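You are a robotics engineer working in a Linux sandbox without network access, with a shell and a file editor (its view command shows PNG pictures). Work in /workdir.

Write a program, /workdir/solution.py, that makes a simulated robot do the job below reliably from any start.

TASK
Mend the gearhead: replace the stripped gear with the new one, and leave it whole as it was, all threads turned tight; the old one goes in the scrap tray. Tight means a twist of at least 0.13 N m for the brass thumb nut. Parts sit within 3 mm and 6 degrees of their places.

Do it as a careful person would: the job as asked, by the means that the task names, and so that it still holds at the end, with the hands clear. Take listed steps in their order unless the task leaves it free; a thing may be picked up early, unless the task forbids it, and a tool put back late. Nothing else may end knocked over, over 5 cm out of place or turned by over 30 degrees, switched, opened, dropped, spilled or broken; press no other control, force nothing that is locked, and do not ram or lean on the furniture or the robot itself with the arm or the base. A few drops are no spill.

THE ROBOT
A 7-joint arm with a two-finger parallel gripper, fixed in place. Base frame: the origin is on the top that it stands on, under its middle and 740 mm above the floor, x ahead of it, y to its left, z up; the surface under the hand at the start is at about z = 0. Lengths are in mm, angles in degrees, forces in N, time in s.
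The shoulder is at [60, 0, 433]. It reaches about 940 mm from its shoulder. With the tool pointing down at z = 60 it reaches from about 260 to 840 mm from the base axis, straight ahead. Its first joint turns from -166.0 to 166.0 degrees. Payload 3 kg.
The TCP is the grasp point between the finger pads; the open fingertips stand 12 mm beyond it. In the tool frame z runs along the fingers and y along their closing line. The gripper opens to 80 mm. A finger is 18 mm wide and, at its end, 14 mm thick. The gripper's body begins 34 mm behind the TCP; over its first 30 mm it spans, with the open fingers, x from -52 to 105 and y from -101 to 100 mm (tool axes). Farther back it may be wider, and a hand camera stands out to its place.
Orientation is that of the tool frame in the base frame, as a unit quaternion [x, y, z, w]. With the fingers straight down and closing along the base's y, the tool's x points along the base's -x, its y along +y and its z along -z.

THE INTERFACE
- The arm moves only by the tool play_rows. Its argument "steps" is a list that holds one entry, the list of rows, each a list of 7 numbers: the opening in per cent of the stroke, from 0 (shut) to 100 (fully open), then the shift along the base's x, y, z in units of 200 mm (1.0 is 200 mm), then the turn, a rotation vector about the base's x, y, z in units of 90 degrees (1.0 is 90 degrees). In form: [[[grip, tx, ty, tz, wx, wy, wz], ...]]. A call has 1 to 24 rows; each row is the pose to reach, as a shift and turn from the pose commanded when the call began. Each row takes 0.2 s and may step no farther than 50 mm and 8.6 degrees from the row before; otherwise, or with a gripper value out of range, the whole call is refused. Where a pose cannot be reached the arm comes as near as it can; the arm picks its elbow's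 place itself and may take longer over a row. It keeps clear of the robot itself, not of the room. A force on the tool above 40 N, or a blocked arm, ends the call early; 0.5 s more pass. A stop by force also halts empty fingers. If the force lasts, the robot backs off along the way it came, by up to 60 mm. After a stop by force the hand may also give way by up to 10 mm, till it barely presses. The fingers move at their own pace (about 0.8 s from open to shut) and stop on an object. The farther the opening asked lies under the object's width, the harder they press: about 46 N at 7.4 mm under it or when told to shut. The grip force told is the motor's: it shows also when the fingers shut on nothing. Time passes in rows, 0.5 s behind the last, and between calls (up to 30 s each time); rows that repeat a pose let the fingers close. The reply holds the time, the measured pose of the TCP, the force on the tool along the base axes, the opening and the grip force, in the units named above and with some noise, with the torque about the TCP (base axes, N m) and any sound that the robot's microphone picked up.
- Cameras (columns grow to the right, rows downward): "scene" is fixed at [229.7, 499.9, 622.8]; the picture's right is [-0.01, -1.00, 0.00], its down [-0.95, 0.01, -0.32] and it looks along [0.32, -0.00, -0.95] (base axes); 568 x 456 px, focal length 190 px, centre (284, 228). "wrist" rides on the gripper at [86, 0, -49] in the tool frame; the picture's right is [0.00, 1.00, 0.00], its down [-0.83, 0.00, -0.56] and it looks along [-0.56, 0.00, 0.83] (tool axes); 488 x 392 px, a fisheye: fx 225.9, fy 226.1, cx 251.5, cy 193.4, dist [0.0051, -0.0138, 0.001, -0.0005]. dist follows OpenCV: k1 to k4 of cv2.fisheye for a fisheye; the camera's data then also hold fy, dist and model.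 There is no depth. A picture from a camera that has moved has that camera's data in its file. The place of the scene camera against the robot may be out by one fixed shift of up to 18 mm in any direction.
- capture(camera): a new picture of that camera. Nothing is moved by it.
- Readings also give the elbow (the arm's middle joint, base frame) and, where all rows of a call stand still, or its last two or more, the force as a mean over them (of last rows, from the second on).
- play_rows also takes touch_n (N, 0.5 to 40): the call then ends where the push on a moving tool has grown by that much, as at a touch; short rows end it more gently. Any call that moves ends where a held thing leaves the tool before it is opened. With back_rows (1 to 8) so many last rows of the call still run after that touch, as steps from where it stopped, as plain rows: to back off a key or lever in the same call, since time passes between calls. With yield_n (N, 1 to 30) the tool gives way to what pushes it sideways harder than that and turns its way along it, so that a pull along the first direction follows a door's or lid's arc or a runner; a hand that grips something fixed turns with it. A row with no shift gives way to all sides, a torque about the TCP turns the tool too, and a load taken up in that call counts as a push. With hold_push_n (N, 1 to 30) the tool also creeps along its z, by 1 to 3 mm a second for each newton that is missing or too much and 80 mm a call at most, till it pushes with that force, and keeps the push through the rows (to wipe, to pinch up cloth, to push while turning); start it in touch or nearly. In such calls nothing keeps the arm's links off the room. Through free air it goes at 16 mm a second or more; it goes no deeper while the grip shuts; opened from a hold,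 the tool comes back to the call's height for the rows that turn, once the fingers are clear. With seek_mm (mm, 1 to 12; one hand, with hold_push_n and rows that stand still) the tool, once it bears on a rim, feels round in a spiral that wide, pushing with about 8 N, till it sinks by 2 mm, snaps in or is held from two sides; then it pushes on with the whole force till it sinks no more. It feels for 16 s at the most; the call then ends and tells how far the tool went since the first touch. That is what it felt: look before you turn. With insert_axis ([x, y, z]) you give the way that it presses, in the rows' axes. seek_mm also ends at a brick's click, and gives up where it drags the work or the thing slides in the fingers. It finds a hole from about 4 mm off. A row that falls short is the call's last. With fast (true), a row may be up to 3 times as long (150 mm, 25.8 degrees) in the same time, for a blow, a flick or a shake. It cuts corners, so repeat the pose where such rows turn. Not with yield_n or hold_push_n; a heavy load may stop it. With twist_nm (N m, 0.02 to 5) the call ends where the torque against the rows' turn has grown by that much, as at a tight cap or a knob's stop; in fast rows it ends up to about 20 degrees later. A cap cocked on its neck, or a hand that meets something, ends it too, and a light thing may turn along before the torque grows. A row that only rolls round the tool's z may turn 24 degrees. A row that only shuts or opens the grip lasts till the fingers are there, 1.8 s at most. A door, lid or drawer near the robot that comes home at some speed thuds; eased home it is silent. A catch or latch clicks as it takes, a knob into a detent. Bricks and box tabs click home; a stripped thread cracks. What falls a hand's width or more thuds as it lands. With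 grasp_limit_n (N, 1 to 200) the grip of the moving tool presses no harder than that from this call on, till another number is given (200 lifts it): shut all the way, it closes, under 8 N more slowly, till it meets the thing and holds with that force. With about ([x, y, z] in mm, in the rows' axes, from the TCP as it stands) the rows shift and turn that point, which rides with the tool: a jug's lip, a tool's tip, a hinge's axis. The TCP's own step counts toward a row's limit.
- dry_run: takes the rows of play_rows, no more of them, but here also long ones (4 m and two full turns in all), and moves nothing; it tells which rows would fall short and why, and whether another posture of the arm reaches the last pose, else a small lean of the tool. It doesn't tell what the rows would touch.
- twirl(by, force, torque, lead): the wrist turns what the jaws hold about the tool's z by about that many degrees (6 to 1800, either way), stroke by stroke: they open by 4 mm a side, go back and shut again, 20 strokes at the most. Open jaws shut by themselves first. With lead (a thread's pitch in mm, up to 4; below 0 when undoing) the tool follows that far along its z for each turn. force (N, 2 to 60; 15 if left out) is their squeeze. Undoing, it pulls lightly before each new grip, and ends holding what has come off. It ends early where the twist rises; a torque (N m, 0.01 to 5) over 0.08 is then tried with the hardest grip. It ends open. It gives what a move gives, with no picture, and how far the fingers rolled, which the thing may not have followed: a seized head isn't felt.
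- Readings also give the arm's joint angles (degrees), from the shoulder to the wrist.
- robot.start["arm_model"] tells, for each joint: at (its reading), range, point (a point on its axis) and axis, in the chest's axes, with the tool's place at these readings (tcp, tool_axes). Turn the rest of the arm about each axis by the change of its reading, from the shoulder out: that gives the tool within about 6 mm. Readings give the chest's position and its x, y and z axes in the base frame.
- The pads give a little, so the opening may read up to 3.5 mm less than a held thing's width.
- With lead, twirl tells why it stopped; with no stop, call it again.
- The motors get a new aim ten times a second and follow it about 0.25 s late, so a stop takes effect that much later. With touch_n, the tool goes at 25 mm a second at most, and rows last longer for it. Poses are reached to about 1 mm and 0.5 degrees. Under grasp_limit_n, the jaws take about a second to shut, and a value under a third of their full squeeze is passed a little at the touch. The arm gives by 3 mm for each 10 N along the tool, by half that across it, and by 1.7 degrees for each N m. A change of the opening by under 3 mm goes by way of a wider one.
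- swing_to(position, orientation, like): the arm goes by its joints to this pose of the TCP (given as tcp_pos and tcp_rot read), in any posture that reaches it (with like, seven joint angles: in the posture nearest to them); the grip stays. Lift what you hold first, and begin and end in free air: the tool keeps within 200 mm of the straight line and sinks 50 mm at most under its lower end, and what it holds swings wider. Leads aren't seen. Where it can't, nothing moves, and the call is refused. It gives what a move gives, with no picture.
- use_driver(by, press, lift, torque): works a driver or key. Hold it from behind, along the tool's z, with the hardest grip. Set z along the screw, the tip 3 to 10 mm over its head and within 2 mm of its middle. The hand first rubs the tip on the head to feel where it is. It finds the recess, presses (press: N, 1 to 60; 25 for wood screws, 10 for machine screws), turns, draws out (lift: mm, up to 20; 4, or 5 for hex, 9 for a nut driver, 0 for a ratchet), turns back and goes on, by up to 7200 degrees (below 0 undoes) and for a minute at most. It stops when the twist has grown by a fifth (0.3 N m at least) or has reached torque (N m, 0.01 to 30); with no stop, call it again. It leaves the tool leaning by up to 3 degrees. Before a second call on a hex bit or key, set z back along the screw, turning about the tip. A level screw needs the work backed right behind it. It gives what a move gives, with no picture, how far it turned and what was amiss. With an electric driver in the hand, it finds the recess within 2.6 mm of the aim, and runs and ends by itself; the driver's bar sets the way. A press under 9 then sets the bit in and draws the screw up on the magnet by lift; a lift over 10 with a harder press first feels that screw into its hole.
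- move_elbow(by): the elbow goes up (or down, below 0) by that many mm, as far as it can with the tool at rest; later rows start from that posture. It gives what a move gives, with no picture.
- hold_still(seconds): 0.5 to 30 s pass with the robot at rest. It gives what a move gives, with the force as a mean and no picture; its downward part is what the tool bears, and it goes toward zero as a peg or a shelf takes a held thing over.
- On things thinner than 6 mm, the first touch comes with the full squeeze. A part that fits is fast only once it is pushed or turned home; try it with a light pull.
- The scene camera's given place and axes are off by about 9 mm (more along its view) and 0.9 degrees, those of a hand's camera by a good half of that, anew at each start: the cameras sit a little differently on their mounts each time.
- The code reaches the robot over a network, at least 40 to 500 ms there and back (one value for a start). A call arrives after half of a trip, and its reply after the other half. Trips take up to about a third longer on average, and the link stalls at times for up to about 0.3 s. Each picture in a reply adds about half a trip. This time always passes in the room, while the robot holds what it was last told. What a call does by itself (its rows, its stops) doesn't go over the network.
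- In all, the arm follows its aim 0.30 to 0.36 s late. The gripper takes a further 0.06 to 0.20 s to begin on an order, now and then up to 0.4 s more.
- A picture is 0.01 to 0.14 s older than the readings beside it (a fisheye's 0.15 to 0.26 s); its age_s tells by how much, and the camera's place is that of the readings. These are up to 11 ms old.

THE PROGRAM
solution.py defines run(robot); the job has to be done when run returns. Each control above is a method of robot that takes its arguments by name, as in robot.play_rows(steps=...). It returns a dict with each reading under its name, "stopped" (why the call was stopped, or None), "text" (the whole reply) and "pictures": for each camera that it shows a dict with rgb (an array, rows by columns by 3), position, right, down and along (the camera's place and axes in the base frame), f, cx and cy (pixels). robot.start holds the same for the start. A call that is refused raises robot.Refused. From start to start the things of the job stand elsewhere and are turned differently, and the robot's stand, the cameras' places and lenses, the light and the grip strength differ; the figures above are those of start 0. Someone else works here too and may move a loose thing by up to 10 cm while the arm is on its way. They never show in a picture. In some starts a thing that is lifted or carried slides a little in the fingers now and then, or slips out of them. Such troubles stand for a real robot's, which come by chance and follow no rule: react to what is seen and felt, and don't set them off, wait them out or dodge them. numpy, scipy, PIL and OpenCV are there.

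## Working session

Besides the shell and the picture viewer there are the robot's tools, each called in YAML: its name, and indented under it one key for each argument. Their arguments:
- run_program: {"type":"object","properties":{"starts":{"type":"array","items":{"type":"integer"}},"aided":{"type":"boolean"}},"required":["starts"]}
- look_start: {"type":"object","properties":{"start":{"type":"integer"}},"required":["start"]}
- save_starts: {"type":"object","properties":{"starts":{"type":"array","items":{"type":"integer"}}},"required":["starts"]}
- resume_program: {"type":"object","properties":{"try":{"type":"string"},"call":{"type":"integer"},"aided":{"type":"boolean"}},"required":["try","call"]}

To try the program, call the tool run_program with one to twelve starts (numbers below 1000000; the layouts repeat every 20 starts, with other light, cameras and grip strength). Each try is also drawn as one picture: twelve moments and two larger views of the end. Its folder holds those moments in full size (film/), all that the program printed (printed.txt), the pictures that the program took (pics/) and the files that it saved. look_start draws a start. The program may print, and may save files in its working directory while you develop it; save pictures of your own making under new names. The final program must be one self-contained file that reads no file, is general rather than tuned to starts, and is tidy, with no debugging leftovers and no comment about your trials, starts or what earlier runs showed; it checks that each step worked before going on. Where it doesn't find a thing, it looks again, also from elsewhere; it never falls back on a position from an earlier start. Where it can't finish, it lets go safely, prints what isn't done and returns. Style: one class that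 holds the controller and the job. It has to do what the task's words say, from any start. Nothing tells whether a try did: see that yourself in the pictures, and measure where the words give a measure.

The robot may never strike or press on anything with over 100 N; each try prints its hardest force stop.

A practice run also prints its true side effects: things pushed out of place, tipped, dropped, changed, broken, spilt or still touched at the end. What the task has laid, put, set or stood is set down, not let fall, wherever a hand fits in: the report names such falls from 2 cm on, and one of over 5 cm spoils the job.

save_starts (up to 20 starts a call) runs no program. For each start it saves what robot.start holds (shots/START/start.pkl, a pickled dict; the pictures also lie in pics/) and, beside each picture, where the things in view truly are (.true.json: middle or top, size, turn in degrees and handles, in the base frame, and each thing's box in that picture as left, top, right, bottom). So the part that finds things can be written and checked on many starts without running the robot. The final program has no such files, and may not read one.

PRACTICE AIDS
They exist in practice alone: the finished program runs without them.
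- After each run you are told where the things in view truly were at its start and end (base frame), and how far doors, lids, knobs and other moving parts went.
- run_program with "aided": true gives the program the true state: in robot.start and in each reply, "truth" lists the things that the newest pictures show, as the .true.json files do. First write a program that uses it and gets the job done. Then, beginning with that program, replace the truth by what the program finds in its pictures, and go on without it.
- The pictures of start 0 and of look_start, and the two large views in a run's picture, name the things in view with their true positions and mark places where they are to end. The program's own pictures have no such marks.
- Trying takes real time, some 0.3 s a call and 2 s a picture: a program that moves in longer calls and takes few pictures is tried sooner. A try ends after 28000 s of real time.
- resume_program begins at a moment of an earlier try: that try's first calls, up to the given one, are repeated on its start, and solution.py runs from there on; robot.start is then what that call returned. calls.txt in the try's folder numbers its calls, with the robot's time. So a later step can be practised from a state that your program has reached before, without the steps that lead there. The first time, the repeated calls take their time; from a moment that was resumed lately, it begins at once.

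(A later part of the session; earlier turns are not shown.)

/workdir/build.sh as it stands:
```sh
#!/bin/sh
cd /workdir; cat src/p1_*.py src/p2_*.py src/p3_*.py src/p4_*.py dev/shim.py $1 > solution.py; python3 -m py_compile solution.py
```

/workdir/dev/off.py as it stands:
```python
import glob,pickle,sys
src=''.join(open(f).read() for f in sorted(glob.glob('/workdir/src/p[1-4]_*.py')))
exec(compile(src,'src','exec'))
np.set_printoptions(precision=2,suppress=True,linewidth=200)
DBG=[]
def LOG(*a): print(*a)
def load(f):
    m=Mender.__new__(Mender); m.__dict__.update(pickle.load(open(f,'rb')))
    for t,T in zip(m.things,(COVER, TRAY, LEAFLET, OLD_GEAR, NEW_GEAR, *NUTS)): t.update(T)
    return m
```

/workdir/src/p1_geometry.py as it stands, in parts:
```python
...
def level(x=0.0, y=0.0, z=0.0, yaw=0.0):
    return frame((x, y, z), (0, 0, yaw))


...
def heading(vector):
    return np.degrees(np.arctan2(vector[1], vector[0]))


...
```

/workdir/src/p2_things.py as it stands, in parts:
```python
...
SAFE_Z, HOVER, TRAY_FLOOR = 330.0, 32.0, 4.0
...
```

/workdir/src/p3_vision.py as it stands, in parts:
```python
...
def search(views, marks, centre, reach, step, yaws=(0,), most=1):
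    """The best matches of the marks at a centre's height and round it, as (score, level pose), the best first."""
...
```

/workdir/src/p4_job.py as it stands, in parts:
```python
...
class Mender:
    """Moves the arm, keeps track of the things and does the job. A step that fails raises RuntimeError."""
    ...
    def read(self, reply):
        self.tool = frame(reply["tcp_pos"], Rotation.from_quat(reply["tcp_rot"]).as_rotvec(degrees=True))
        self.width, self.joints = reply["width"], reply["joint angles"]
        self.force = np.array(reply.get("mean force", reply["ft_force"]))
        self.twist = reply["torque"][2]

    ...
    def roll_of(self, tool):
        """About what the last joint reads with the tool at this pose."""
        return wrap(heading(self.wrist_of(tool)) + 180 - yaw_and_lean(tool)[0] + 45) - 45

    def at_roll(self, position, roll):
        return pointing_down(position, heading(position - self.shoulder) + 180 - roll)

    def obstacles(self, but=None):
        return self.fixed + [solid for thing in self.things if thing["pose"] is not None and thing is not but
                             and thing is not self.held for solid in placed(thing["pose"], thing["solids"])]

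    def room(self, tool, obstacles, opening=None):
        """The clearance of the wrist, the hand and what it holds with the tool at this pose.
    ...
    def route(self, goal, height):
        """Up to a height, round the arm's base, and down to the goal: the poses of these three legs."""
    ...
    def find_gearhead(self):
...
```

resume_program:
  try: "runs/027_start73"
  call: 138

```text
start 73: the program ran to its end; ended at 421 s after 16 calls; force stops 0; side effects: none; picture: runs/034_start73/film.png
truly, at the start (base frame, mm): steel output gear middle [478.0, 26.0, 134.0], turned -135.0 degrees; new gear middle [267.0, -51.0, 17.0], turned 20.0 degrees; gearhead cover middle [495.0, 43.0, 130.0], turned -135.0 degrees; brass thumb nut middle [554.0, 63.0, 153.0], turned -135.0 degrees; brass thumb nut middle [436.0, 22.0, 153.0], turned -135.0 degrees; scrap tray top [700.0, 191.0, 4.0], turned -135.0 degrees; mounting block middle [467.0, 269.0, 10.0], turned -122.0 degrees; gearhead case middle [495.0, 43.0, 83.0], turned -135.0 degrees
truly, at the end (base frame, mm): steel output gear middle [478.0, 25.0, 134.0], turned -135.0 degrees; new gear middle [267.0, -51.0, 17.0], turned 20.0 degrees; gearhead cover middle [495.0, 42.0, 130.0], turned -135.0 degrees; brass thumb nut middle [435.0, 163.0, 12.0], turned -90.0 degrees; brass thumb nut middle [436.0, 21.0, 154.0], turned 95.0 degrees; scrap tray top [700.0, 191.0, 4.0], turned -135.0 degrees; leaflet middle [574.0, -200.0, 133.0], turned -124.0 degrees; gearhead case middle [495.0, 42.0, 83.0], turned -135.0 degrees; dirty worm wheel middle [198.0, -113.0, 14.0], turned -122.0 degrees; mounting block middle [467.0, 269.0, 10.0], turned -122.0 degrees
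goal [278.51 -50.14  86.84] True [-25.2, 43.6, 21.8, 135.6, 146.5, -33.1, -152.4] [279.  -50.3  87.2]
[-20.7, -7.9, 7.3, 159.6, 2.1, 28.5, -46.7] [429.2 -91.  250.8]
goal [504.19 -81.14 245.33] True [-99.9, -26.2, 100.1, 149.9, -56.7, 23.1, -92.2] [504.5 -80.7 245.3]
[-14.1, -7.5, 0.5, 159.3, -0.2, 28.3, -44.4] [431.3 -90.2 250.3]
goal [ 303.5  -110.96   94.91] True [-7.1, 24.7, -0.1, 155.0, 115.1, 0.1, -110.2] [ 303.3 -111.2   94.9]
[-22.8, -8.1, 9.8, 159.6, 3.0, 28.3, -47.2] [430.6 -89.2 251.8]
sim 421 s, real 47 s, cpu 6
```

```bash
cd /workdir && d=$(ls -d runs/* | tail -1); cut -c1-250 $d/log.txt | head -20; sed 's/{.*}//' $d/trace.txt | cut -c1-200 | head -20
```

```text
[2 374s p-1] straighten [-25.2, 43.6, 21.8, 135.6, 146.5, -33.1, -152.4] 38.432 [[np.float64(-37.94108007165111), -15.0, 0, 135.0, 146.5, -33.1, -152.4], [np.float64(-37.94108007165111), -15.0, 0, 135.0, 0, 60.0, np.float64(-8.936634299397554)]]
[13 409s p-1] straighten [-7.1, 24.7, -0.1, 155.0, 115.1, 0.1, -110.2] 54.038 [[np.float64(-49.57162528355201), -30.0, 0, 120.0, 115.1, 0.1, -110.2], [np.float64(-49.57162528355201), -30.0, 0, 120.0, 0, 90.0, np.float64(-12.449519884738038)]]
1 play_ 9  t 368.7 [379.1, -90.3, 332.5] yaw -150.6 [ 0.  -0.1] F [0.04, -0.16, 0.53] Tz 0.01 w 57.9 0.1 j [30, -44, -50, 162, -40, 57, -16]  
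   newkeys 
2 swing   t 374.1 [279.0, -50.3, 87.2] yaw 179.6 [-0.4 24.7] F [-0.4, 0.1, -0.2] Tz -0.01 w 57.9 0.1 j [-25, 44, 22, 136, 146, -33, -152]  
3 swing   t 378.8 [313.8, -328.8, 441.2] yaw 138.3 [-33.1 -12.6] F [0.4, 0.6, 0.8] Tz -0.02 w 57.9 0.2 j [-42, -15, 3, 134, 149, -33, -155]  
4 swing   t 383.6 [422.9, -282.8, 432.3] yaw 151.0 [-0.1 -0.1] F [0.0, 0.4, -1.1] Tz 0.0 w 57.9 0.0 j [-39, -15, 1, 135, 0, 60, -9]  
5 play_ 10  t 386.5 [429.2, -91.0, 250.8] yaw -148.7 [0.  0.3] F [0.17, 0.23, -0.38] Tz -0.01 w 57.9 0.1 j [-21, -8, 7, 160, 2, 28, -47]  
6 play_ 5  t 388.3 [380.2, -88.6, 328.6] yaw -150.6 [-0.  -0.4] F [-0.99, 0.35, 0.19] Tz 0.01 w 57.9 0.0 j [-20, -30, 5, 165, 4, 45, -48]  
7 swing   t 391.9 [504.5, -80.7, 245.3] yaw -31.3 [-44.3 -13.5] F [0.4, -0.5, -0.5] Tz 0.0 w 57.9 0.1 j [-100, -26, 100, 150, -57, 23, -92]  
8 swing   t 394.2 [504.5, -80.7, 245.1] yaw -31.6 [-44.4 -13.4] F [0.3, 0.3, -0.2] Tz -0.02 w 57.9 0.0 j [-71, 18, 73, 147, -88, 60, -79]  
9 swing   t 396.1 [504.3, -80.6, 245.3] yaw -31.0 [-44.3 -13.4] F [0.1, 0.5, 0.6] Tz 0.0 w 57.9 0.2 j [-42, 7, 42, 147, -82, 49, -80]  
10 swing   t 397.9 [504.2, -80.4, 245.3] yaw -30.9 [-44.3 -13.5] F [-0.5, 0.0, 0.5] Tz -0.01 w 57.9 0.0 j [-13, 5, 13, 147, -80, 46, -81]  
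11 play_ 23  t 403.5 [431.3, -90.2, 250.3] yaw -149.0 [-0.1  0.2] F [-0.38, 0.14, -0.13] Tz -0.01 w 57.9 0.0 j [-14, -8, 0, 159, 0, 28, -44]  
12 play_ 5  t 405.3 [379.5, -88.3, 326.3] yaw -150.6 [-0.2 -0.2] F [-0.81, 0.19, -0.06] Tz -0.02 w 57.9 0.0 j [-15, -30, -1, 165, -1, 44, -44]  
13 swing   t 409.1 [303.3, -111.2, 94.9] yaw 167.8 [-0.  -0.3] F [-0.9, 0.0, -0.8] Tz -0.01 w 57.9 0.0 j [-7, 25, 0, 155, 115, 0, -110]  
14 swing   t 413.9 [326.6, -435.2, 793.8] yaw 125.3 [-68.5 -58.1] F [-0.2, -0.3, -0.5] Tz 0.0 w 57.9 0.0 j [-52, -30, 2, 120, 113, 1, -107]  
15 swing   t 417.5 [310.1, -293.2, 623.6] yaw 142.9 [-0.2  0.2] F [0.3, 0.3, -0.9] Tz 0.05 w 57.9 0.1 j [-49, -30, 0, 120, 0, 90, -12]  
16 play_ 13  t 421.1 [430.6, -89.2, 251.8] yaw -148.5 [ 0.  -0.1] F [0.47, 0.24, -0.62] Tz -0.03 w 57.9 0.0 j [-23, -8, 10, 160, 3, 28, -47]  
```

```bash
cd /workdir && ./build.sh
```

```text
(no output)
```

run_program:
  starts: [63,73,70,41,42,44,45,48,49,51,52,57]
  aided: true

```text
start 63: the program ran to its end; ended at 1214 s after 408 calls; force stops 0; side effects: none; picture: runs/035_start63/film.png
truly, at the start (base frame, mm): steel output gear middle [493.0, 220.0, 134.0], turned 0.0 degrees; new gear middle [689.0, 122.0, 17.0], turned 161.0 degrees; gearhead cover middle [470.0, 220.0, 130.0], turned 0.0 degrees; brass thumb nut middle [414.0, 247.0, 153.0], turned 0.0 degrees; brass thumb nut middle [526.0, 193.0, 153.0], turned 0.0 degrees; scrap tray top [220.0, 260.0, 4.0], turned 0.0 degrees; gearhead case middle [470.0, 220.0, 83.0], turned 0.0 degrees; scrap tray middle [220.0, 260.0, 20.0], turned 0.0 degrees; leaflet middle [535.0, 469.0, 133.0], turned 2.0 degrees; mounting block middle [330.0, 40.0, 10.0], turned 13.0 degrees
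truly, at the end (base frame, mm): steel output gear middle [494.0, 221.0, 134.0], turned 0.0 degrees; gearhead cover middle [470.0, 221.0, 130.0], turned 0.0 degrees; brass thumb nut middle [414.0, 248.0, 153.0], turned 103.0 degrees; brass thumb nut middle [526.0, 194.0, 153.0], turned 91.0 degrees; stripped gear middle [220.0, 260.0, 21.0], turned 30.0 degrees; scrap tray top [220.0, 260.0, 4.0], turned 0.0 degrees; gearhead case middle [470.0, 221.0, 83.0], turned 0.0 degrees; leaflet middle [535.0, 469.0, 133.0], turned 2.0 degrees; mounting block middle [330.0, 40.0, 10.0], turned 13.0 degrees; dirty worm wheel middle [790.0, 120.0, 14.0], turned 13.0 degrees
Trying to fit the new gear: the new gear has left the fingers.
The gearhead is mended.
sim 1213 s, real 2127 s, cpu 325

start 73: the program ran to its end; ended at 717 s after 310 calls; force stops 0; side effects: none; picture: runs/035_start73/film.png
truly, at the start (base frame, mm): steel output gear middle [478.0, 26.0, 134.0], turned -135.0 degrees; new gear middle [267.0, -51.0, 17.0], turned 20.0 degrees; gearhead cover middle [495.0, 43.0, 130.0], turned -135.0 degrees; brass thumb nut middle [554.0, 63.0, 153.0], turned -135.0 degrees; brass thumb nut middle [436.0, 22.0, 153.0], turned -135.0 degrees; scrap tray top [700.0, 191.0, 4.0], turned -135.0 degrees; mounting block middle [467.0, 269.0, 10.0], turned -122.0 degrees; gearhead case middle [495.0, 43.0, 83.0], turned -135.0 degrees
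truly, at the end (base frame, mm): steel output gear middle [478.0, 26.0, 134.0], turned -135.0 degrees; gearhead cover middle [495.0, 42.0, 130.0], turned -135.0 degrees; brass thumb nut middle [562.0, 154.0, 10.0], turned -85.0 degrees; brass thumb nut middle [570.0, 309.0, 12.0], turned -98.0 degrees; stripped gear middle [701.0, 189.0, 21.0], turned -75.0 degrees; scrap tray top [700.0, 191.0, 4.0], turned -135.0 degrees; gearhead case middle [494.0, 43.0, 83.0], turned -135.0 degrees; scrap tray middle [700.0, 191.0, 20.0], turned -135.0 degrees; mounting block middle [467.0, 269.0, 10.0], turned -122.0 degrees; leaflet middle [574.0, -200.0, 133.0], turned -124.0 degrees
Trying to put the stripped gear in the scrap tray: the stripped gear has left the fingers.
Trying to tighten the first thumb nut: the thumb nut has left the fingers.
Trying to tighten the first thumb nut: the thumb nut is not where it was.
Trying to tighten the first thumb nut: the thumb nut has left the fingers.
Trying to tighten the first thumb nut: the thumb nut lies where the hand cannot take it.
Trying to tighten the first thumb nut: the thumb nut lies where the hand cannot take it.
Trying to tighten the first thumb nut: the thumb nut lies where the hand cannot take it.
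Not done: tighten the first thumb nut; tighten the second thumb nut
sim 717 s, real 1160 s, cpu 125

start 70: the program ran to its end; ended at 24 s after 6 calls; force stops 0; side effects: none; picture: runs/035_start70/film.png
truly, at the start (base frame, mm): steel output gear middle [270.0, 407.0, 134.0], turned -90.0 degrees; new gear middle [263.0, 153.0, 17.0], turned -99.0 degrees; gearhead cover middle [270.0, 430.0, 130.0], turned -90.0 degrees; brass thumb nut middle [297.0, 486.0, 153.0], turned -90.0 degrees; brass thumb nut middle [243.0, 374.0, 153.0], turned -90.0 degrees; scrap tray top [310.0, 680.0, 4.0], turned -90.0 degrees; mounting block middle [90.0, 570.0, 10.0], turned -77.0 degrees; gearhead case middle [270.0, 430.0, 83.0], turned -90.0 degrees
truly, at the end (base frame, mm): steel output gear middle [270.0, 407.0, 134.0], turned -90.0 degrees; new gear middle [263.0, 153.0, 17.0], turned -99.0 degrees; gearhead cover middle [270.0, 430.0, 130.0], turned -90.0 degrees; brass thumb nut middle [297.0, 486.0, 153.0], turned -90.0 degrees; brass thumb nut middle [243.0, 374.0, 153.0], turned -90.0 degrees; scrap tray top [310.0, 680.0, 4.0], turned -90.0 degrees; mounting block middle [90.0, 570.0, 10.0], turned -77.0 degrees; gearhead case middle [270.0, 430.0, 83.0], turned -90.0 degrees
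Trying to find the gearhead: there is no clear way for the hand.
Trying to find the gearhead: there is no clear way for the hand.
Trying to find the gearhead: there is no clear way for the hand.
Trying to find the gearhead: there is no clear way for the hand.
Trying to find the gearhead: there is no clear way for the hand.
Trying to find the gearhead: there is no clear way for the hand.
Not done: find the gearhead; take off the first thumb nut; take off the second thumb nut; take off the cover; put the stripped gear in the scrap tray; fit the new gear; put the cover back; tighten the first thumb nut; tighten the second thumb nut
sim 24 s, real 45 s, cpu 19

start 41: the program ran to its end; ended at 858 s after 332 calls; force stops 0; side effects: none; picture: runs/035_start41/film.png
truly, at the start (base frame, mm): steel output gear middle [270.0, 407.0, 134.0], turned -90.0 degrees; new gear middle [378.0, 393.0, 17.0], turned 160.0 degrees; gearhead cover middle [270.0, 430.0, 130.0], turned -90.0 degrees; brass thumb nut middle [297.0, 486.0, 153.0], turned -90.0 degrees; brass thumb nut middle [243.0, 374.0, 153.0], turned -90.0 degrees; scrap tray top [310.0, 680.0, 4.0], turned -90.0 degrees; leaflet middle [527.0, 412.0, 133.0], turned -90.0 degrees; gearhead case middle [270.0, 430.0, 83.0], turned -90.0 degrees
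truly, at the end (base frame, mm): steel output gear middle [270.0, 407.0, 134.0], turned -90.0 degrees; gearhead cover middle [271.0, 430.0, 130.0], turned -90.0 degrees; brass thumb nut middle [297.0, 486.0, 153.0], turned 138.0 degrees; brass thumb nut middle [243.0, 374.0, 153.0], turned -26.0 degrees; stripped gear middle [312.0, 678.0, 21.0], turned -151.0 degrees; scrap tray top [310.0, 680.0, 4.0], turned -90.0 degrees; gearhead case middle [270.0, 430.0, 83.0], turned -90.0 degrees; leaflet middle [527.0, 412.0, 133.0], turned -90.0 degrees; dirty worm wheel middle [170.0, 110.0, 14.0], turned -77.0 degrees; mounting block middle [90.0, 570.0, 10.0], turned -77.0 degrees
Trying to take off the first thumb nut: the thumb nut has left the fingers.
Trying to take off the second thumb nut: the thumb nut has left the fingers.
Trying to take off the cover: the cover has left the fingers.
Trying to fit the new gear: the new gear is not where it was.
Trying to fit the new gear: the new gear has left the fingers.
The gearhead is mended.
sim 858 s, real 1452 s, cpu 114

start 42: the program ran to its end; ended at 808 s after 340 calls; force stops 0; side effects: none; picture: runs/035_start42/film.png
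truly, at the start (base frame, mm): steel output gear middle [356.0, -270.0, 134.0], turned 180.0 degrees; new gear middle [320.0, -124.0, 17.0], turned 149.0 degrees; gearhead cover middle [380.0, -270.0, 130.0], turned 180.0 degrees; brass thumb nut middle [436.0, -297.0, 153.0], turned 180.0 degrees; brass thumb nut middle [324.0, -243.0, 153.0], turned 180.0 degrees; scrap tray top [630.0, -310.0, 4.0], turned 180.0 degrees; gearhead case middle [380.0, -270.0, 83.0], turned 180.0 degrees; leaflet middle [499.0, -506.0, 133.0], turned -174.0 degrees; scrap tray middle [630.0, -310.0, 20.0], turned 180.0 degrees
truly, at the end (base frame, mm): steel output gear middle [356.0, -270.0, 134.0], turned -180.0 degrees; gearhead cover middle [379.0, -270.0, 130.0], turned -179.0 degrees; brass thumb nut middle [436.0, -297.0, 153.0], turned -110.0 degrees; brass thumb nut middle [324.0, -243.0, 153.0], turned -78.0 degrees; stripped gear middle [627.0, -310.0, 21.0], turned 120.0 degrees; scrap tray top [630.0, -310.0, 4.0], turned 180.0 degrees; gearhead case middle [380.0, -270.0, 83.0], turned -180.0 degrees; dirty worm wheel middle [60.0, -170.0, 14.0], turned -167.0 degrees; leaflet middle [499.0, -506.0, 133.0], turned -174.0 degrees; mounting block middle [520.0, -90.0, 10.0], turned -167.0 degrees
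Trying to take off the first thumb nut: the thumb nut has left the fingers.
Trying to tighten the second thumb nut: the thumb nut has left the fingers.
Trying to tighten the second thumb nut: the thumb nut has left the fingers.
The gearhead is mended.
sim 808 s, real 1396 s, cpu 89

start 44: the program ran to its end; ended at 611 s after 256 calls; force stops 0; side effects: none; picture: runs/035_start44/film.png
truly, at the start (base frame, mm): steel output gear middle [320.0, 407.0, 134.0], turned -90.0 degrees; new gear middle [267.0, 262.0, 17.0], turned 131.0 degrees; gearhead cover middle [320.0, 430.0, 130.0], turned -90.0 degrees; brass thumb nut middle [347.0, 486.0, 153.0], turned -90.0 degrees; brass thumb nut middle [293.0, 374.0, 153.0], turned -90.0 degrees; scrap tray top [360.0, 680.0, 4.0], turned -90.0 degrees; leaflet middle [537.0, 348.0, 133.0], turned -93.0 degrees; gearhead case middle [320.0, 430.0, 83.0], turned -90.0 degrees; dirty worm wheel middle [220.0, 110.0, 14.0], turned -77.0 degrees
truly, at the end (base frame, mm): steel output gear middle [320.0, 407.0, 134.0], turned -90.0 degrees; gearhead cover middle [320.0, 430.0, 130.0], turned -91.0 degrees; brass thumb nut middle [347.0, 486.0, 153.0], turned -48.0 degrees; brass thumb nut middle [293.0, 374.0, 153.0], turned 17.0 degrees; stripped gear middle [357.0, 679.0, 21.0], turned -30.0 degrees; scrap tray top [360.0, 680.0, 4.0], turned -90.0 degrees; gearhead case middle [320.0, 430.0, 83.0], turned -90.0 degrees; leaflet middle [537.0, 348.0, 133.0], turned -93.0 degrees; dirty worm wheel middle [220.0, 110.0, 14.0], turned -77.0 degrees; mounting block middle [140.0, 570.0, 10.0], turned -77.0 degrees
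The gearhead is mended.
sim 611 s, real 1164 s, cpu 65

start 45: the program ran to its end; ended at 669 s after 268 calls; force stops 0; side effects: none; picture: runs/035_start45/film.png
truly, at the start (base frame, mm): steel output gear middle [320.0, 357.0, 134.0], turned -90.0 degrees; new gear middle [140.0, 403.0, 17.0], turned -42.0 degrees; gearhead cover middle [320.0, 380.0, 130.0], turned -90.0 degrees; brass thumb nut middle [347.0, 436.0, 153.0], turned -90.0 degrees; brass thumb nut middle [293.0, 324.0, 153.0], turned -90.0 degrees; scrap tray top [360.0, 630.0, 4.0], turned -90.0 degrees; mounting block middle [140.0, 520.0, 10.0], turned -77.0 degrees; gearhead case middle [320.0, 380.0, 83.0], turned -90.0 degrees
truly, at the end (base frame, mm): steel output gear middle [321.0, 356.0, 134.0], turned -90.0 degrees; gearhead cover middle [321.0, 380.0, 130.0], turned -90.0 degrees; brass thumb nut middle [347.0, 436.0, 153.0], turned -62.0 degrees; brass thumb nut middle [293.0, 324.0, 153.0], turned 130.0 degrees; stripped gear middle [365.0, 631.0, 21.0], turned -30.0 degrees; scrap tray top [360.0, 630.0, 4.0], turned -90.0 degrees; gearhead case middle [320.0, 380.0, 83.0], turned -90.0 degrees; leaflet middle [580.0, 427.0, 133.0], turned -90.0 degrees; dirty worm wheel middle [220.0, 60.0, 14.0], turned -77.0 degrees; mounting block middle [140.0, 520.0, 10.0], turned -77.0 degrees
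The gearhead is mended.
sim 669 s, real 1183 s, cpu 70

start 48: the program ran to its end; ended at 651 s after 274 calls; force stops 0; side effects: none; picture: runs/035_start48/film.png
truly, at the start (base frame, mm): steel output gear middle [478.0, 26.0, 134.0], turned -135.0 degrees; new gear middle [395.0, 160.0, 17.0], turned 84.0 degrees; gearhead cover middle [495.0, 42.0, 130.0], turned -135.0 degrees; brass thumb nut middle [554.0, 63.0, 153.0], turned -135.0 degrees; brass thumb nut middle [436.0, 22.0, 153.0], turned -135.0 degrees; scrap tray top [700.0, 191.0, 4.0], turned -135.0 degrees; gearhead case middle [495.0, 42.0, 83.0], turned -135.0 degrees; mounting block middle [467.0, 269.0, 10.0], turned -122.0 degrees; leaflet middle [642.0, -120.0, 133.0], turned -135.0 degrees; scrap tray middle [700.0, 191.0, 20.0], turned -135.0 degrees
truly, at the end (base frame, mm): steel output gear middle [478.0, 26.0, 134.0], turned -135.0 degrees; gearhead cover middle [495.0, 42.0, 130.0], turned -136.0 degrees; brass thumb nut middle [553.0, 63.0, 153.0], turned 115.0 degrees; brass thumb nut middle [436.0, 22.0, 153.0], turned 2.0 degrees; stripped gear middle [700.0, 189.0, 21.0], turned -91.0 degrees; scrap tray top [700.0, 191.0, 4.0], turned -135.0 degrees; gearhead case middle [495.0, 42.0, 83.0], turned -135.0 degrees; leaflet middle [642.0, -120.0, 133.0], turned -135.0 degrees; dirty worm wheel middle [198.0, -113.0, 14.0], turned -122.0 degrees; mounting block middle [467.0, 269.0, 10.0], turned -122.0 degrees
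The gearhead is mended.
sim 651 s, real 1264 s, cpu 68

start 49: the program ran to its end; ended at 638 s after 269 calls; force stops 0; side effects: none; picture: runs/035_start49/film.png
truly, at the start (base frame, mm): steel output gear middle [270.0, 457.0, 134.0], turned -90.0 degrees; new gear middle [379.0, 404.0, 17.0], turned -127.0 degrees; gearhead cover middle [270.0, 480.0, 130.0], turned -90.0 degrees; brass thumb nut middle [297.0, 536.0, 153.0], turned -90.0 degrees; brass thumb nut middle [243.0, 424.0, 153.0], turned -90.0 degrees; scrap tray top [310.0, 730.0, 4.0], turned -90.0 degrees; mounting block middle [90.0, 620.0, 10.0], turned -77.0 degrees
truly, at the end (base frame, mm): steel output gear middle [270.0, 456.0, 134.0], turned -90.0 degrees; gearhead cover middle [270.0, 480.0, 130.0], turned -91.0 degrees; brass thumb nut middle [297.0, 536.0, 153.0], turned -46.0 degrees; brass thumb nut middle [243.0, 424.0, 153.0], turned 41.0 degrees; stripped gear middle [311.0, 708.0, 21.0], turned -76.0 degrees; scrap tray top [310.0, 730.0, 4.0], turned -90.0 degrees; gearhead case middle [270.0, 480.0, 83.0], turned -90.0 degrees; leaflet middle [534.0, 492.0, 133.0], turned -90.0 degrees; dirty worm wheel middle [170.0, 160.0, 14.0], turned -77.0 degrees; mounting block middle [90.0, 620.0, 10.0], turned -77.0 degrees
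The gearhead is mended.
sim 638 s, real 1220 s, cpu 68

start 51: the program ran to its end; ended at 679 s after 282 calls; force stops 0; side effects: none; picture: runs/035_start51/film.png
truly, at the start (base frame, mm): steel output gear middle [514.0, 132.0, 134.0], turned -135.0 degrees; new gear middle [430.0, 278.0, 17.0], turned 101.0 degrees; gearhead cover middle [530.0, 148.0, 130.0], turned -135.0 degrees; brass thumb nut middle [589.0, 169.0, 153.0], turned -135.0 degrees; brass thumb nut middle [472.0, 128.0, 153.0], turned -135.0 degrees; scrap tray top [735.0, 297.0, 4.0], turned -135.0 degrees; gearhead case middle [530.0, 148.0, 83.0], turned -135.0 degrees; mounting block middle [502.0, 375.0, 10.0], turned -122.0 degrees; leaflet middle [646.0, -36.0, 133.0], turned -137.0 degrees; scrap tray middle [735.0, 297.0, 20.0], turned -135.0 degrees
truly, at the end (base frame, mm): steel output gear middle [513.0, 132.0, 134.0], turned -135.0 degrees; gearhead cover middle [529.0, 148.0, 130.0], turned -135.0 degrees; brass thumb nut middle [589.0, 169.0, 153.0], turned 90.0 degrees; brass thumb nut middle [471.0, 128.0, 153.0], turned -54.0 degrees; stripped gear middle [736.0, 297.0, 21.0], turned -60.0 degrees; scrap tray top [735.0, 297.0, 4.0], turned -135.0 degrees; gearhead case middle [530.0, 148.0, 83.0], turned -135.0 degrees; leaflet middle [646.0, -36.0, 133.0], turned -137.0 degrees; dirty worm wheel middle [233.0, -7.0, 14.0], turned -122.0 degrees; mounting block middle [502.0, 375.0, 10.0], turned -122.0 degrees
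The gearhead is mended.
sim 679 s, real 1182 s, cpu 69

start 52: the program ran to its end; ended at 779 s after 281 calls; force stops 0; side effects: none; picture: runs/035_start52/film.png
truly, at the start (base frame, mm): steel output gear middle [270.0, 457.0, 134.0], turned -90.0 degrees; new gear middle [396.0, 356.0, 17.0], turned -122.0 degrees; gearhead cover middle [270.0, 480.0, 130.0], turned -90.0 degrees; brass thumb nut middle [297.0, 536.0, 153.0], turned -90.0 degrees; brass thumb nut middle [243.0, 424.0, 153.0], turned -90.0 degrees; scrap tray top [310.0, 730.0, 4.0], turned -90.0 degrees; gearhead case middle [270.0, 480.0, 83.0], turned -90.0 degrees; mounting block middle [90.0, 620.0, 10.0], turned -77.0 degrees
truly, at the end (base frame, mm): steel output gear middle [270.0, 456.0, 134.0], turned -90.0 degrees; gearhead cover middle [270.0, 479.0, 130.0], turned -91.0 degrees; brass thumb nut middle [297.0, 536.0, 153.0], turned 56.0 degrees; brass thumb nut middle [243.0, 424.0, 153.0], turned 66.0 degrees; stripped gear middle [312.0, 709.0, 21.0], turned -75.0 degrees; scrap tray top [310.0, 730.0, 4.0], turned -90.0 degrees; gearhead case middle [270.0, 480.0, 83.0], turned -90.0 degrees; leaflet middle [539.0, 480.0, 133.0], turned -90.0 degrees; dirty worm wheel middle [170.0, 160.0, 14.0], turned -77.0 degrees; mounting block middle [90.0, 620.0, 10.0], turned -77.0 degrees
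Trying to fit the new gear: the new gear is not where it was.
The gearhead is mended.
sim 779 s, real 1299 s, cpu 77

start 57: the program ran to its end; ended at 644 s after 275 calls; force stops 0; side effects: none; picture: runs/035_start57/film.png
truly, at the start (base frame, mm): steel output gear middle [320.0, 407.0, 134.0], turned -90.0 degrees; new gear middle [535.0, 142.0, 17.0], turned -22.0 degrees; gearhead cover middle [320.0, 430.0, 130.0], turned -90.0 degrees; brass thumb nut middle [347.0, 486.0, 153.0], turned -90.0 degrees; brass thumb nut middle [293.0, 374.0, 153.0], turned -90.0 degrees; scrap tray top [360.0, 680.0, 4.0], turned -90.0 degrees; gearhead case middle [320.0, 430.0, 83.0], turned -90.0 degrees; dirty worm wheel middle [220.0, 110.0, 14.0], turned -77.0 degrees; leaflet middle [579.0, 420.0, 133.0], turned -92.0 degrees; mounting block middle [140.0, 570.0, 10.0], turned -77.0 degrees
truly, at the end (base frame, mm): steel output gear middle [319.0, 406.0, 134.0], turned -90.0 degrees; gearhead cover middle [319.0, 429.0, 130.0], turned -91.0 degrees; brass thumb nut middle [347.0, 486.0, 153.0], turned -63.0 degrees; brass thumb nut middle [293.0, 374.0, 153.0], turned 21.0 degrees; stripped gear middle [358.0, 678.0, 21.0], turned -30.0 degrees; scrap tray top [360.0, 680.0, 4.0], turned -90.0 degrees; gearhead case middle [320.0, 430.0, 83.0], turned -90.0 degrees; leaflet middle [579.0, 420.0, 133.0], turned -92.0 degrees; dirty worm wheel middle [220.0, 110.0, 14.0], turned -77.0 degrees; mounting block middle [140.0, 570.0, 10.0], turned -77.0 degrees
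The gearhead is mended.
sim 644 s, real 1168 s, cpu 66
```

```bash
cd /workdir; cut -c1-200 runs/035_start70/log.txt | head; cut -c1-200 runs/035_start70/trace.txt; grep -v -e untwist runs/035_start73/log.txt | grep -A45 'STEP tighten the first' | cut -c1-170 | head -50
```

```text
[0 0s p-1] STEP find the gearhead
[0 0s p-1] TROUBLE there is no clear way for the hand
[1 4s p-1] STEP find the gearhead
[1 4s p-1] TROUBLE there is no clear way for the hand
[2 8s p-1] STEP find the gearhead
[2 8s p-1] TROUBLE there is no clear way for the hand
[3 12s p-1] STEP find the gearhead
[3 12s p-1] TROUBLE there is no clear way for the hand
[4 16s p-1] STEP find the gearhead
[4 16s p-1] TROUBLE there is no clear way for the hand
1 play_ 1 {'touch_n': 20} t 4.0 [-63.0, 379.5, 323.4] yaw 180.0 [ 0. -0.] F [1.1, -0.2, 0.1] Tz 0.0 w 79.9 0.0 j [89, -17, 20, 154, 8, 42, 102]  
   newkeys {}
2 play_ 1 {'touch_n': 20} t 7.9 [-63.0, 379.5, 325.5] yaw 180.0 [ 0. -0.] F [0.1, -0.4, -0.2] Tz 0.01 w 79.9 0.0 j [89, -17, 20, 154, 8, 43, 102]  
3 play_ 1 {'touch_n': 20} t 11.8 [-63.0, 379.5, 325.5] yaw 180.0 [ 0. -0.] F [0.1, 0.2, -0.9] Tz 0.0 w 79.9 0.1 j [89, -17, 20, 154, 8, 43, 102]  
4 play_ 1 {'touch_n': 20} t 15.7 [-62.4, 380.2, 326.1] yaw 180.0 [ 0. -0.] F [-0.1, -0.5, 0.0] Tz -0.01 w 79.9 0.1 j [89, -17, 19, 154, 8, 43, 102]  
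5 play_ 1 {'touch_n': 20} t 20.1 [-62.4, 380.2, 326.1] yaw 180.0 [ 0. -0.] F [-0.3, -1.0, -0.6] Tz 0.0 w 79.9 0.0 j [89, -17, 19, 154, 8, 43, 102]  
6 play_ 3  t 24.1 [-62.9, 379.5, 330.3] yaw 180.0 [ 0. -0.] F [0.2, 0.13, 0.19] Tz 0.0 w 79.9 0.0 j [89, -18, 19, 153, 8, 44, 102]  
   newkeys {'mean force': '[0.2, 0.13, 0.19]'}
[213 499s p44] STEP tighten the first thumb nut
[219 513s p46]   results [(0.82, 0)]
[219 513s p46] locate thumb nut 0.816 [433.52 163.44   0.  ] 0.000 TRUE [435.0, 164.0, 12.0] 0 -105.000
[221 516s p47] sighting thumb nut 0.878 [433.77 163.56   0.  ] [0.25 0.12 0.  ]
[227 525s p48]   TRUE in hand thumb nut [0.5 0.3 9.7] 0
[228 527s p48]   TRUE in hand thumb nut [  2.3   1.9 155.3] 0
[228 527s p48] TROUBLE the thumb nut has left the fingers
[230 532s p48] STEP tighten the first thumb nut
[236 541s p50]   at home 0.112 [ 0.69 -3.54 -0.88]
[236 541s p50]   results [(0.08, 90), (0.15, 0), (0.08, 108)]
[236 541s p50] locate thumb nut 0.152 [549.33  65.07 141.  ] 0.000 TRUE [435.0, 166.0, 12.0] 0 -111.000
[238 550s p51]   results [(0.3, 90), (0.26, 75)]
[238 550s p51] locate thumb nut 0.303 [502.19 119.95  19.8 ] 90.000 TRUE [435.0, 166.0, 12.0] 0 -111.000
[240 556s p52]   results [(0.14, 90), (0.27, 27)]
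[240 556s p52] locate thumb nut 0.265 [519.84 112.14 148.65] 27.000 TRUE [435.0, 166.0, 12.0] 0 -111.000
[247 578s p55]   results [(0.8, 0)]
[247 578s p55] locate thumb nut 0.798 [434.83 165.63   0.  ] 0.000 TRUE [435.0, 166.0, 12.0] 0 -111.000
[252 591s p56] sighting thumb nut 0.166 [431.83 180.63   0.  ] [-3. 15.  0.]
[252 591s p56] TROUBLE the thumb nut is not where it was
[253 594s p56] STEP tighten the first thumb nut
[257 599s p58]   results [(0.66, 90), (0.6, 88)]
[257 599s p58] locate thumb nut 0.662 [343.28 141.44   9.8 ] 90.000 TRUE [356.0, 141.0, 10.0] 90 -93.000
[257 599s p58] stand_up (np.float64(175.0), array([-0.44, -4.98, -0.  ])) 19.600 -5.000 30.337
[259 606s p59] sighting thumb nut 0.766 [342.91 141.69   9.8 ] [-0.38  0.25  0.  ]
[266 616s p60]   TRUE in hand thumb nut [ 5.4 -0.3  5. ] 88
[268 619s p61] park [524.14 372.24   0.  ] 0 96
[270 624s p61] set_down 0.047
[276 631s p63]   results [(0.73, 90)]
[276 631s p63] locate thumb nut 0.727 [514.81 368.4    9.8 ] 90.000 TRUE [527.0, 366.0, 10.0] 90 -106.000
[276 631s p63] stand_up (np.float64(-15.000000000000002), array([ 5.18, 19.32,  0.  ])) 19.600 50.000 17.202
[279 641s p64] sighting thumb nut 0.869 [515.19 367.9    9.8 ] [ 0.38 -0.5   0.  ]
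[286 651s p65]   TRUE in hand thumb nut [-3.6 -0.4 10.1] 90
[287 655s p65]   TRUE in hand thumb nut [ 32.2 -71.9 112.6] 90
[287 655s p65] TROUBLE the thumb nut has left the fingers
[289 659s p65] STEP tighten the first thumb nut
[294 667s p67]   at home 0.112 [ 3.93  8.11 24.5 ]
[294 667s p67]   results [(0.25, 90), (0.15, 0), (0.4, 15)]
[294 667s p67] locate thumb nut 0.397 [572.09  67.65  74.38] 15.000 TRUE [562.0, 154.0, 10.0] 90 -85.000
[297 680s p68]   results [(0.66, 90), (0.62, 96)]
[297 680s p68] locate thumb nut 0.656 [549.74 152.29   9.8 ] 90.000 TRUE [562.0, 154.0, 10.0] 90 -85.000
[297 680s p68] TROUBLE the thumb nut lies where the hand cannot take it
[298 686s p68] STEP tighten the first thumb nut
[303 694s p70]   results [(0.67, 90), (0.62, 94)]
[303 694s p70] locate thumb nut 0.667 [549.63 152.81   9.8 ] 90.000 TRUE [562.0, 154.0, 10.0] 90 -85.000
[303 694s p70] TROUBLE the thumb nut lies where the hand cannot take it
[304 701s p70] STEP tighten the first thumb nut
[309 710s p72]   results [(0.67, 90), (0.63, 90)]
[309 710s p72] locate thumb nut 0.671 [549.52 152.58   9.8 ] 90.000 TRUE [562.0, 154.0, 10.0] 90 -85.000
[309 710s p72] TROUBLE the thumb nut lies where the hand cannot take it
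```

```bash
cd /workdir && grep -v -e untwist -e results runs/035_start63/log.txt | grep -A75 'STEP fit the new' | cut -c1-150 | head -80
```

```text
[113 337s p22] STEP fit the new gear
[118 352s p24] locate new gear 0.664 [690.6  122.13   0.  ] 0.000 TRUE [689.0, 122.0, 17.0] 0 161.000
[120 358s p25] sighting new gear 0.753 [689.6  121.38   0.  ] [-1.   -0.75  0.  ]
[126 370s p26]   TRUE in hand new gear [-0.9  0.1 18.2] 0
[127 373s p26]   TRUE in hand new gear [ 23.7  -3.7 222.5] 0
[127 373s p26] TROUBLE the new gear has left the fingers
[129 378s p26] STEP fit the new gear
[133 384s p28] locate new gear 0.719 [689.47 122.48   0.  ] 0.000 TRUE [690.0, 122.0, 17.0] 0 166.000
[135 388s p29] sighting new gear 0.684 [690.97 122.48   0.  ] [1.5 0.  0. ]
[141 400s p30]   TRUE in hand new gear [-0.8 -0.5 18.1] 0
[143 404s p31] slide new gear [-1.54  0.   -0.33] [ 0. -3. -0.]
[147 415s p31] seat -0.300 [-0.5 -0.1  1.9]
[153 426s p33]   at home 0.416 [-0.37  0.5  -0.25]
[153 426s p33] locate new gear 0.456 [455.91 221.43  98.  ] 0.000 TRUE [456.0, 221.0, 115.0] 0 -176.000
[155 434s p34]   at home 0.410 [-0.37  0.5  -0.38]
[155 434s p34] locate new gear 0.450 [455.78 221.18  98.  ] 0.000 TRUE [456.0, 221.0, 115.0] 0 -176.000
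[157 441s p35] locate new gear 0.228 [469.61 102.55  75.6 ] 72.000 TRUE [456.0, 221.0, 115.0] 0 -176.000
[163 458s p38]   at home 0.396 [-0.5  0.5 -0.5]
[163 458s p38] locate new gear 0.436 [455.78 221.3   98.  ] 0.000 TRUE [456.0, 221.0, 115.0] 0 -176.000
[165 466s p39]   at home 0.412 [-0.5  0.5 -0.5]
[165 466s p39] locate new gear 0.452 [455.66 221.3   98.  ] 0.000 TRUE [456.0, 221.0, 115.0] 0 -176.000
[167 473s p40] locate new gear 0.341 [466.66 100.33  75.37] 68.000 TRUE [456.0, 221.0, 115.0] 0 -176.000
[171 488s p42] locate new gear 0.201 [ 81.23 194.92   5.9 ] 41.000 TRUE [456.0, 221.0, 115.0] 0 -176.000
[173 498s p43] locate new gear 0.164 [ 65.45 191.25  22.2 ] 90.000 TRUE [456.0, 221.0, 115.0] 0 -176.000
[177 518s p45] locate new gear 0.155 [235.15 186.64  31.49] 138.000 TRUE [456.0, 221.0, 115.0] 0 -176.000
[180 535s p46] locate new gear 0.362 [415.3  197.18  41.56] 139.000 TRUE [456.0, 221.0, 115.0] 0 -176.000
[186 556s p49]   at home 0.411 [-1.   0.5 -1. ]
[186 556s p49] locate new gear 0.451 [455.66 221.3   98.  ] 0.000 TRUE [456.0, 221.0, 115.0] 0 -176.000
[188 564s p50]   at home 0.406 [-0.75  0.38 -0.88]
[188 564s p50] locate new gear 0.446 [455.66 221.18  98.  ] 0.000 TRUE [456.0, 221.0, 115.0] 0 -176.000
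[191 576s p51] locate new gear 0.304 [341.55 388.81   5.9 ] 41.000 TRUE [456.0, 221.0, 115.0] 0 -176.000
[195 593s p53] locate new gear 0.130 [ 52.61 183.23  31.56] 139.000 TRUE [456.0, 221.0, 115.0] 0 -176.000
[197 606s p54] locate new gear 0.218 [ 80.14 199.56   6.22] 42.000 TRUE [456.0, 221.0, 115.0] 0 -176.000
[203 628s p56] locate new gear 0.137 [794.93 119.8   22.2 ] 90.000 TRUE [456.0, 221.0, 115.0] 0 -176.000
[205 638s p57] locate new gear 0.325 [689.03 267.23  22.2 ] 90.000 TRUE [456.0, 221.0, 115.0] 0 -176.000
[211 657s p60] locate new gear 0.343 [ 70.04 -86.35   5.9 ] 41.000 TRUE [456.0, 221.0, 115.0] 0 -176.000
[214 669s p61] locate new gear 0.262 [112.05   1.66   5.9 ] 41.000 TRUE [456.0, 221.0, 115.0] 0 -176.000
[218 684s p63] locate new gear 0.303 [455.14  44.18  22.2 ] 90.000 TRUE [456.0, 221.0, 115.0] 0 -176.000
[220 692s p64] locate new gear 0.402 [473.28  58.46  41.22] 42.000 TRUE [456.0, 221.0, 115.0] 0 -176.000
[226 712s p67]   at home 0.368 [ 0.  0. -2.]
[226 712s p67] locate new gear 0.408 [455.91 221.05  98.  ] 0.000 TRUE [456.0, 221.0, 115.0] 0 -176.000
[229 723s p68] locate new gear 0.215 [374.15 373.87  53.78] 80.000 TRUE [456.0, 221.0, 115.0] 0 -176.000
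[234 741s p70] locate new gear 0.151 [779.68  99.77   6.22] 42.000 TRUE [456.0, 221.0, 115.0] 0 -176.000
[236 748s p71] locate new gear 0.151 [791.81  98.22   5.9 ] 41.000 TRUE [456.0, 221.0, 115.0] 0 -176.000
[242 770s p74] locate new gear 0.329 [434.53 230.8   15.9 ] 41.000 TRUE [456.0, 221.0, 115.0] 0 -176.000
[244 776s p75] locate new gear 0.316 [435.21 223.36  16.22] 42.000 TRUE [456.0, 221.0, 115.0] 0 -176.000
[248 786s p77]   at home 0.377 [-0.5  1.  -1. ]
[248 786s p77] locate new gear 0.417 [455.16 221.3   98.  ] 0.000 TRUE [456.0, 221.0, 115.0] 0 -176.000
[250 792s p78] locate new gear 0.090 [395.64 256.75 166.9 ] 89.000 TRUE [456.0, 221.0, 115.0] 0 -176.000
[256 808s p81] locate new gear 0.312 [470.47  74.29  18.35] 28.000 TRUE [456.0, 221.0, 115.0] 0 -176.000
[258 818s p82] locate new gear 0.215 [421.59 168.88  97.72] 151.000 TRUE [456.0, 221.0, 115.0] 0 -176.000
[262 829s p84] locate new gear 0.231 [471.86  69.66  23.72] 28.000 TRUE [456.0, 221.0, 115.0] 0 -176.000
[264 836s p85] locate new gear 0.254 [447.77 198.33  16.22] 42.000 TRUE [456.0, 221.0, 115.0] 0 -176.000
[270 852s p88] locate new gear 0.261 [467.59 103.73  22.2 ] 90.000 TRUE [456.0, 221.0, 115.0] 0 -176.000
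[272 858s p89] locate new gear 0.216 [475.17  54.06  40.9 ] 41.000 TRUE [456.0, 221.0, 115.0] 0 -176.000
[276 868s p91] locate new gear 0.282 [469.83  74.16  19.09] 23.000 TRUE [456.0, 221.0, 115.0] 0 -176.000
[278 874s p92] locate new gear 0.292 [498.77  61.    41.22] 42.000 TRUE [456.0, 221.0, 115.0] 0 -176.000
[284 889s p95] locate new gear 0.206 [472.13  59.98  40.9 ] 41.000 TRUE [456.0, 221.0, 115.0] 0 -176.000
[286 895s p96] locate new gear 0.054 [587.53  73.24  41.22] 42.000 TRUE [456.0, 221.0, 115.0] 0 -176.000
[290 905s p98] locate new gear 0.251 [469.65  74.59  18.01] 30.000 TRUE [456.0, 221.0, 115.0] 0 -176.000
[292 913s p99] locate new gear 0.237 [471.01  42.48  57.2 ] 90.000 TRUE [456.0, 221.0, 115.0] 0 -176.000
[294 921s p100] STEP put the cover back
[298 930s p102] locate cover 0.957 [500.31  40.3   -0.  ] 0.152 TRUE [500.0, 40.0, 24.0] 0 -30.000
[300 933s p103] sighting cover 0.861 [500.42  40.51  -0.  ] [0.11 0.21 0.  ]
[305 943s p104]   TRUE in hand cover [ 1.2 23.5 25.1] 0
[307 946s p105] slide cover [ 0.47 -0.01  0.04] [ 0.12  0.09 -0.02]
[314 962s p105] seat 0.458 [0.1 0.2 1. ]
[320 972s p107] locate cover 0.922 [469.87 221.75 106.  ] 0.000 TRUE [470.0, 221.0, 130.0] 0 0.000
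[320 972s p107] STEP tighten the first thumb nut
[324 980s p109] locate thumb nut 0.860 [664.46  41.78   0.  ] 0.000 TRUE [665.0, 41.0, 12.0] 0 -8.000
[326 984s p110] sighting thumb nut 0.824 [664.58  41.53   0.  ] [ 0.12 -0.25  0.  ]
[332 994s p111]   TRUE in hand thumb nut [ 0.5 -0.6 10.1] 0
[335 1002s p112] slide thumb nut [-0.37 -0.   -0.5 ] [ 0.   -0.75 -0.  ]
[339 1009s p112] seat 3.899 [-1.  -1.8  2.2]
[340 1015s p112] seek -0.800 [-0.49 -1.35 -0.8 ]
[341 1017s p112] seat -0.800 [ 1.3 -1.8  2.6]
[354 1078s p112] snug 9 -0.040 -74.924
[359 1086s p112] tighten True [0.26, 0.27]
[365 1094s p114]   at home 0.590 [-0.   -0.75  1.  ]
[365 1094s p114] locate thumb nut 0.630 [413.99 247.75 141.  ] 0.000 TRUE [414.0, 248.0, 153.0] 0 103.000
```

save_starts:
  starts: [70]

```text
shots/70: start.pkl, pics/000_scene.true.json, pics/000_wrist.true.json
```

```bash
cd /workdir && python3 - <<'E'
import re,glob,numpy as np,collections
H=collections.defaultdict(list); O=collections.defaultdict(list)
for f in sorted(glob.glob('runs/02[2-9]*/log.txt')+glob.glob('runs/03*/log.txt')):
    home=None
    for l in open(f):
        m=re.search(r'at home ([\d.]+)',l)
        if m: home=float(m.group(1)); continue
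        m=re.search(r'locate (.*?) ([\d.]+) \[(.*?)\] ([\d.]+) TRUE (\[.*?\]) (\d+)',l)
        if m and m.group(1)!='cover':
            p=np.array(m.group(3).split(),float); t=np.array(eval(m.group(5))); ok=np.linalg.norm(p-t)<26
            seated=t[2] in (114,115,116,153,154) and int(m.group(6))<3
            if home is not None: H[m.group(1),bool(ok and seated)].append(home)
            else: O[m.group(1),bool(ok)].append(float(m.group(2)))
        if 'locate' in l: home=None
for name,D in (('home',H),('else',O)):
    for k in sorted(D): print(name,k,len(D[k]),np.percentile(D[k],[0,5,25,50,95,100]).round(2))
E
cat > dev/t28.py <<'E'
exec(open('dev/off.py').read())
class R: start=pickle.load(open('shots/70/start.pkl','rb'))
m=Mender(R)
def survey(g):
    print('guess',g[:3,3],heading(g[:,0]))
    goal=m.at_roll(np.r_[g[:2,3],SAFE_Z],50)@level(30,0); ob=m.obstacles()
    print(m.room(m.tool,ob),m.room(goal,ob),[round(m.room(m.tool,[o])) for o in ob],m.roll_of(m.tool))
    for h in (0,330,380):
        up,ac,dn=m.route(goal,h); print([[round(m.room(p,ob)) for p in leg] for leg in (up,ac,dn)])
    raise SystemExit
m.survey=survey; m.find_gearhead()
E
python3 dev/t28.py
```

```text
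home ('new gear', True) 44 [0.37 0.4  0.5  0.56 0.69 0.69]
home ('stripped gear', True) 42 [0.51 0.53 0.54 0.56 0.59 0.64]
home ('thumb nut', False) 11 [0.06 0.09 0.12 0.13 0.6  0.62]
home ('thumb nut', True) 66 [0.11 0.57 0.61 0.64 0.7  0.78]
else ('new gear', False) 34 [0.05 0.12 0.2  0.24 0.38 0.42]
else ('new gear', True) 61 [0.54 0.56 0.77 0.79 0.85 0.86]
else ('stripped gear', False) 1 [0.39 0.39 0.39 0.39 0.39 0.39]
else ('stripped gear', True) 50 [0.55 0.65 0.67 0.71 0.79 0.86]
else ('thumb nut', False) 4 [0.26 0.27 0.29 0.33 0.43 0.44]
else ('thumb nut', True) 99 [0.6  0.65 0.76 0.8  0.85 0.87]
guess [267.9 420.2   0. ] -87.99999999999999
4.137282176824897 205.3622191948067 [208, 165, 178, 4] 107.93958241086614
[[4], [4, 25, 43, 59, 73, 103, 136, 170, 205], [205]]
[[4, 4], [4, 25, 43, 59, 73, 103, 136, 170, 205], [205]]
[[4, 4, 4], [4, 25, 43, 59, 73, 103, 136, 170, 205], [205, 205, 205]]
```

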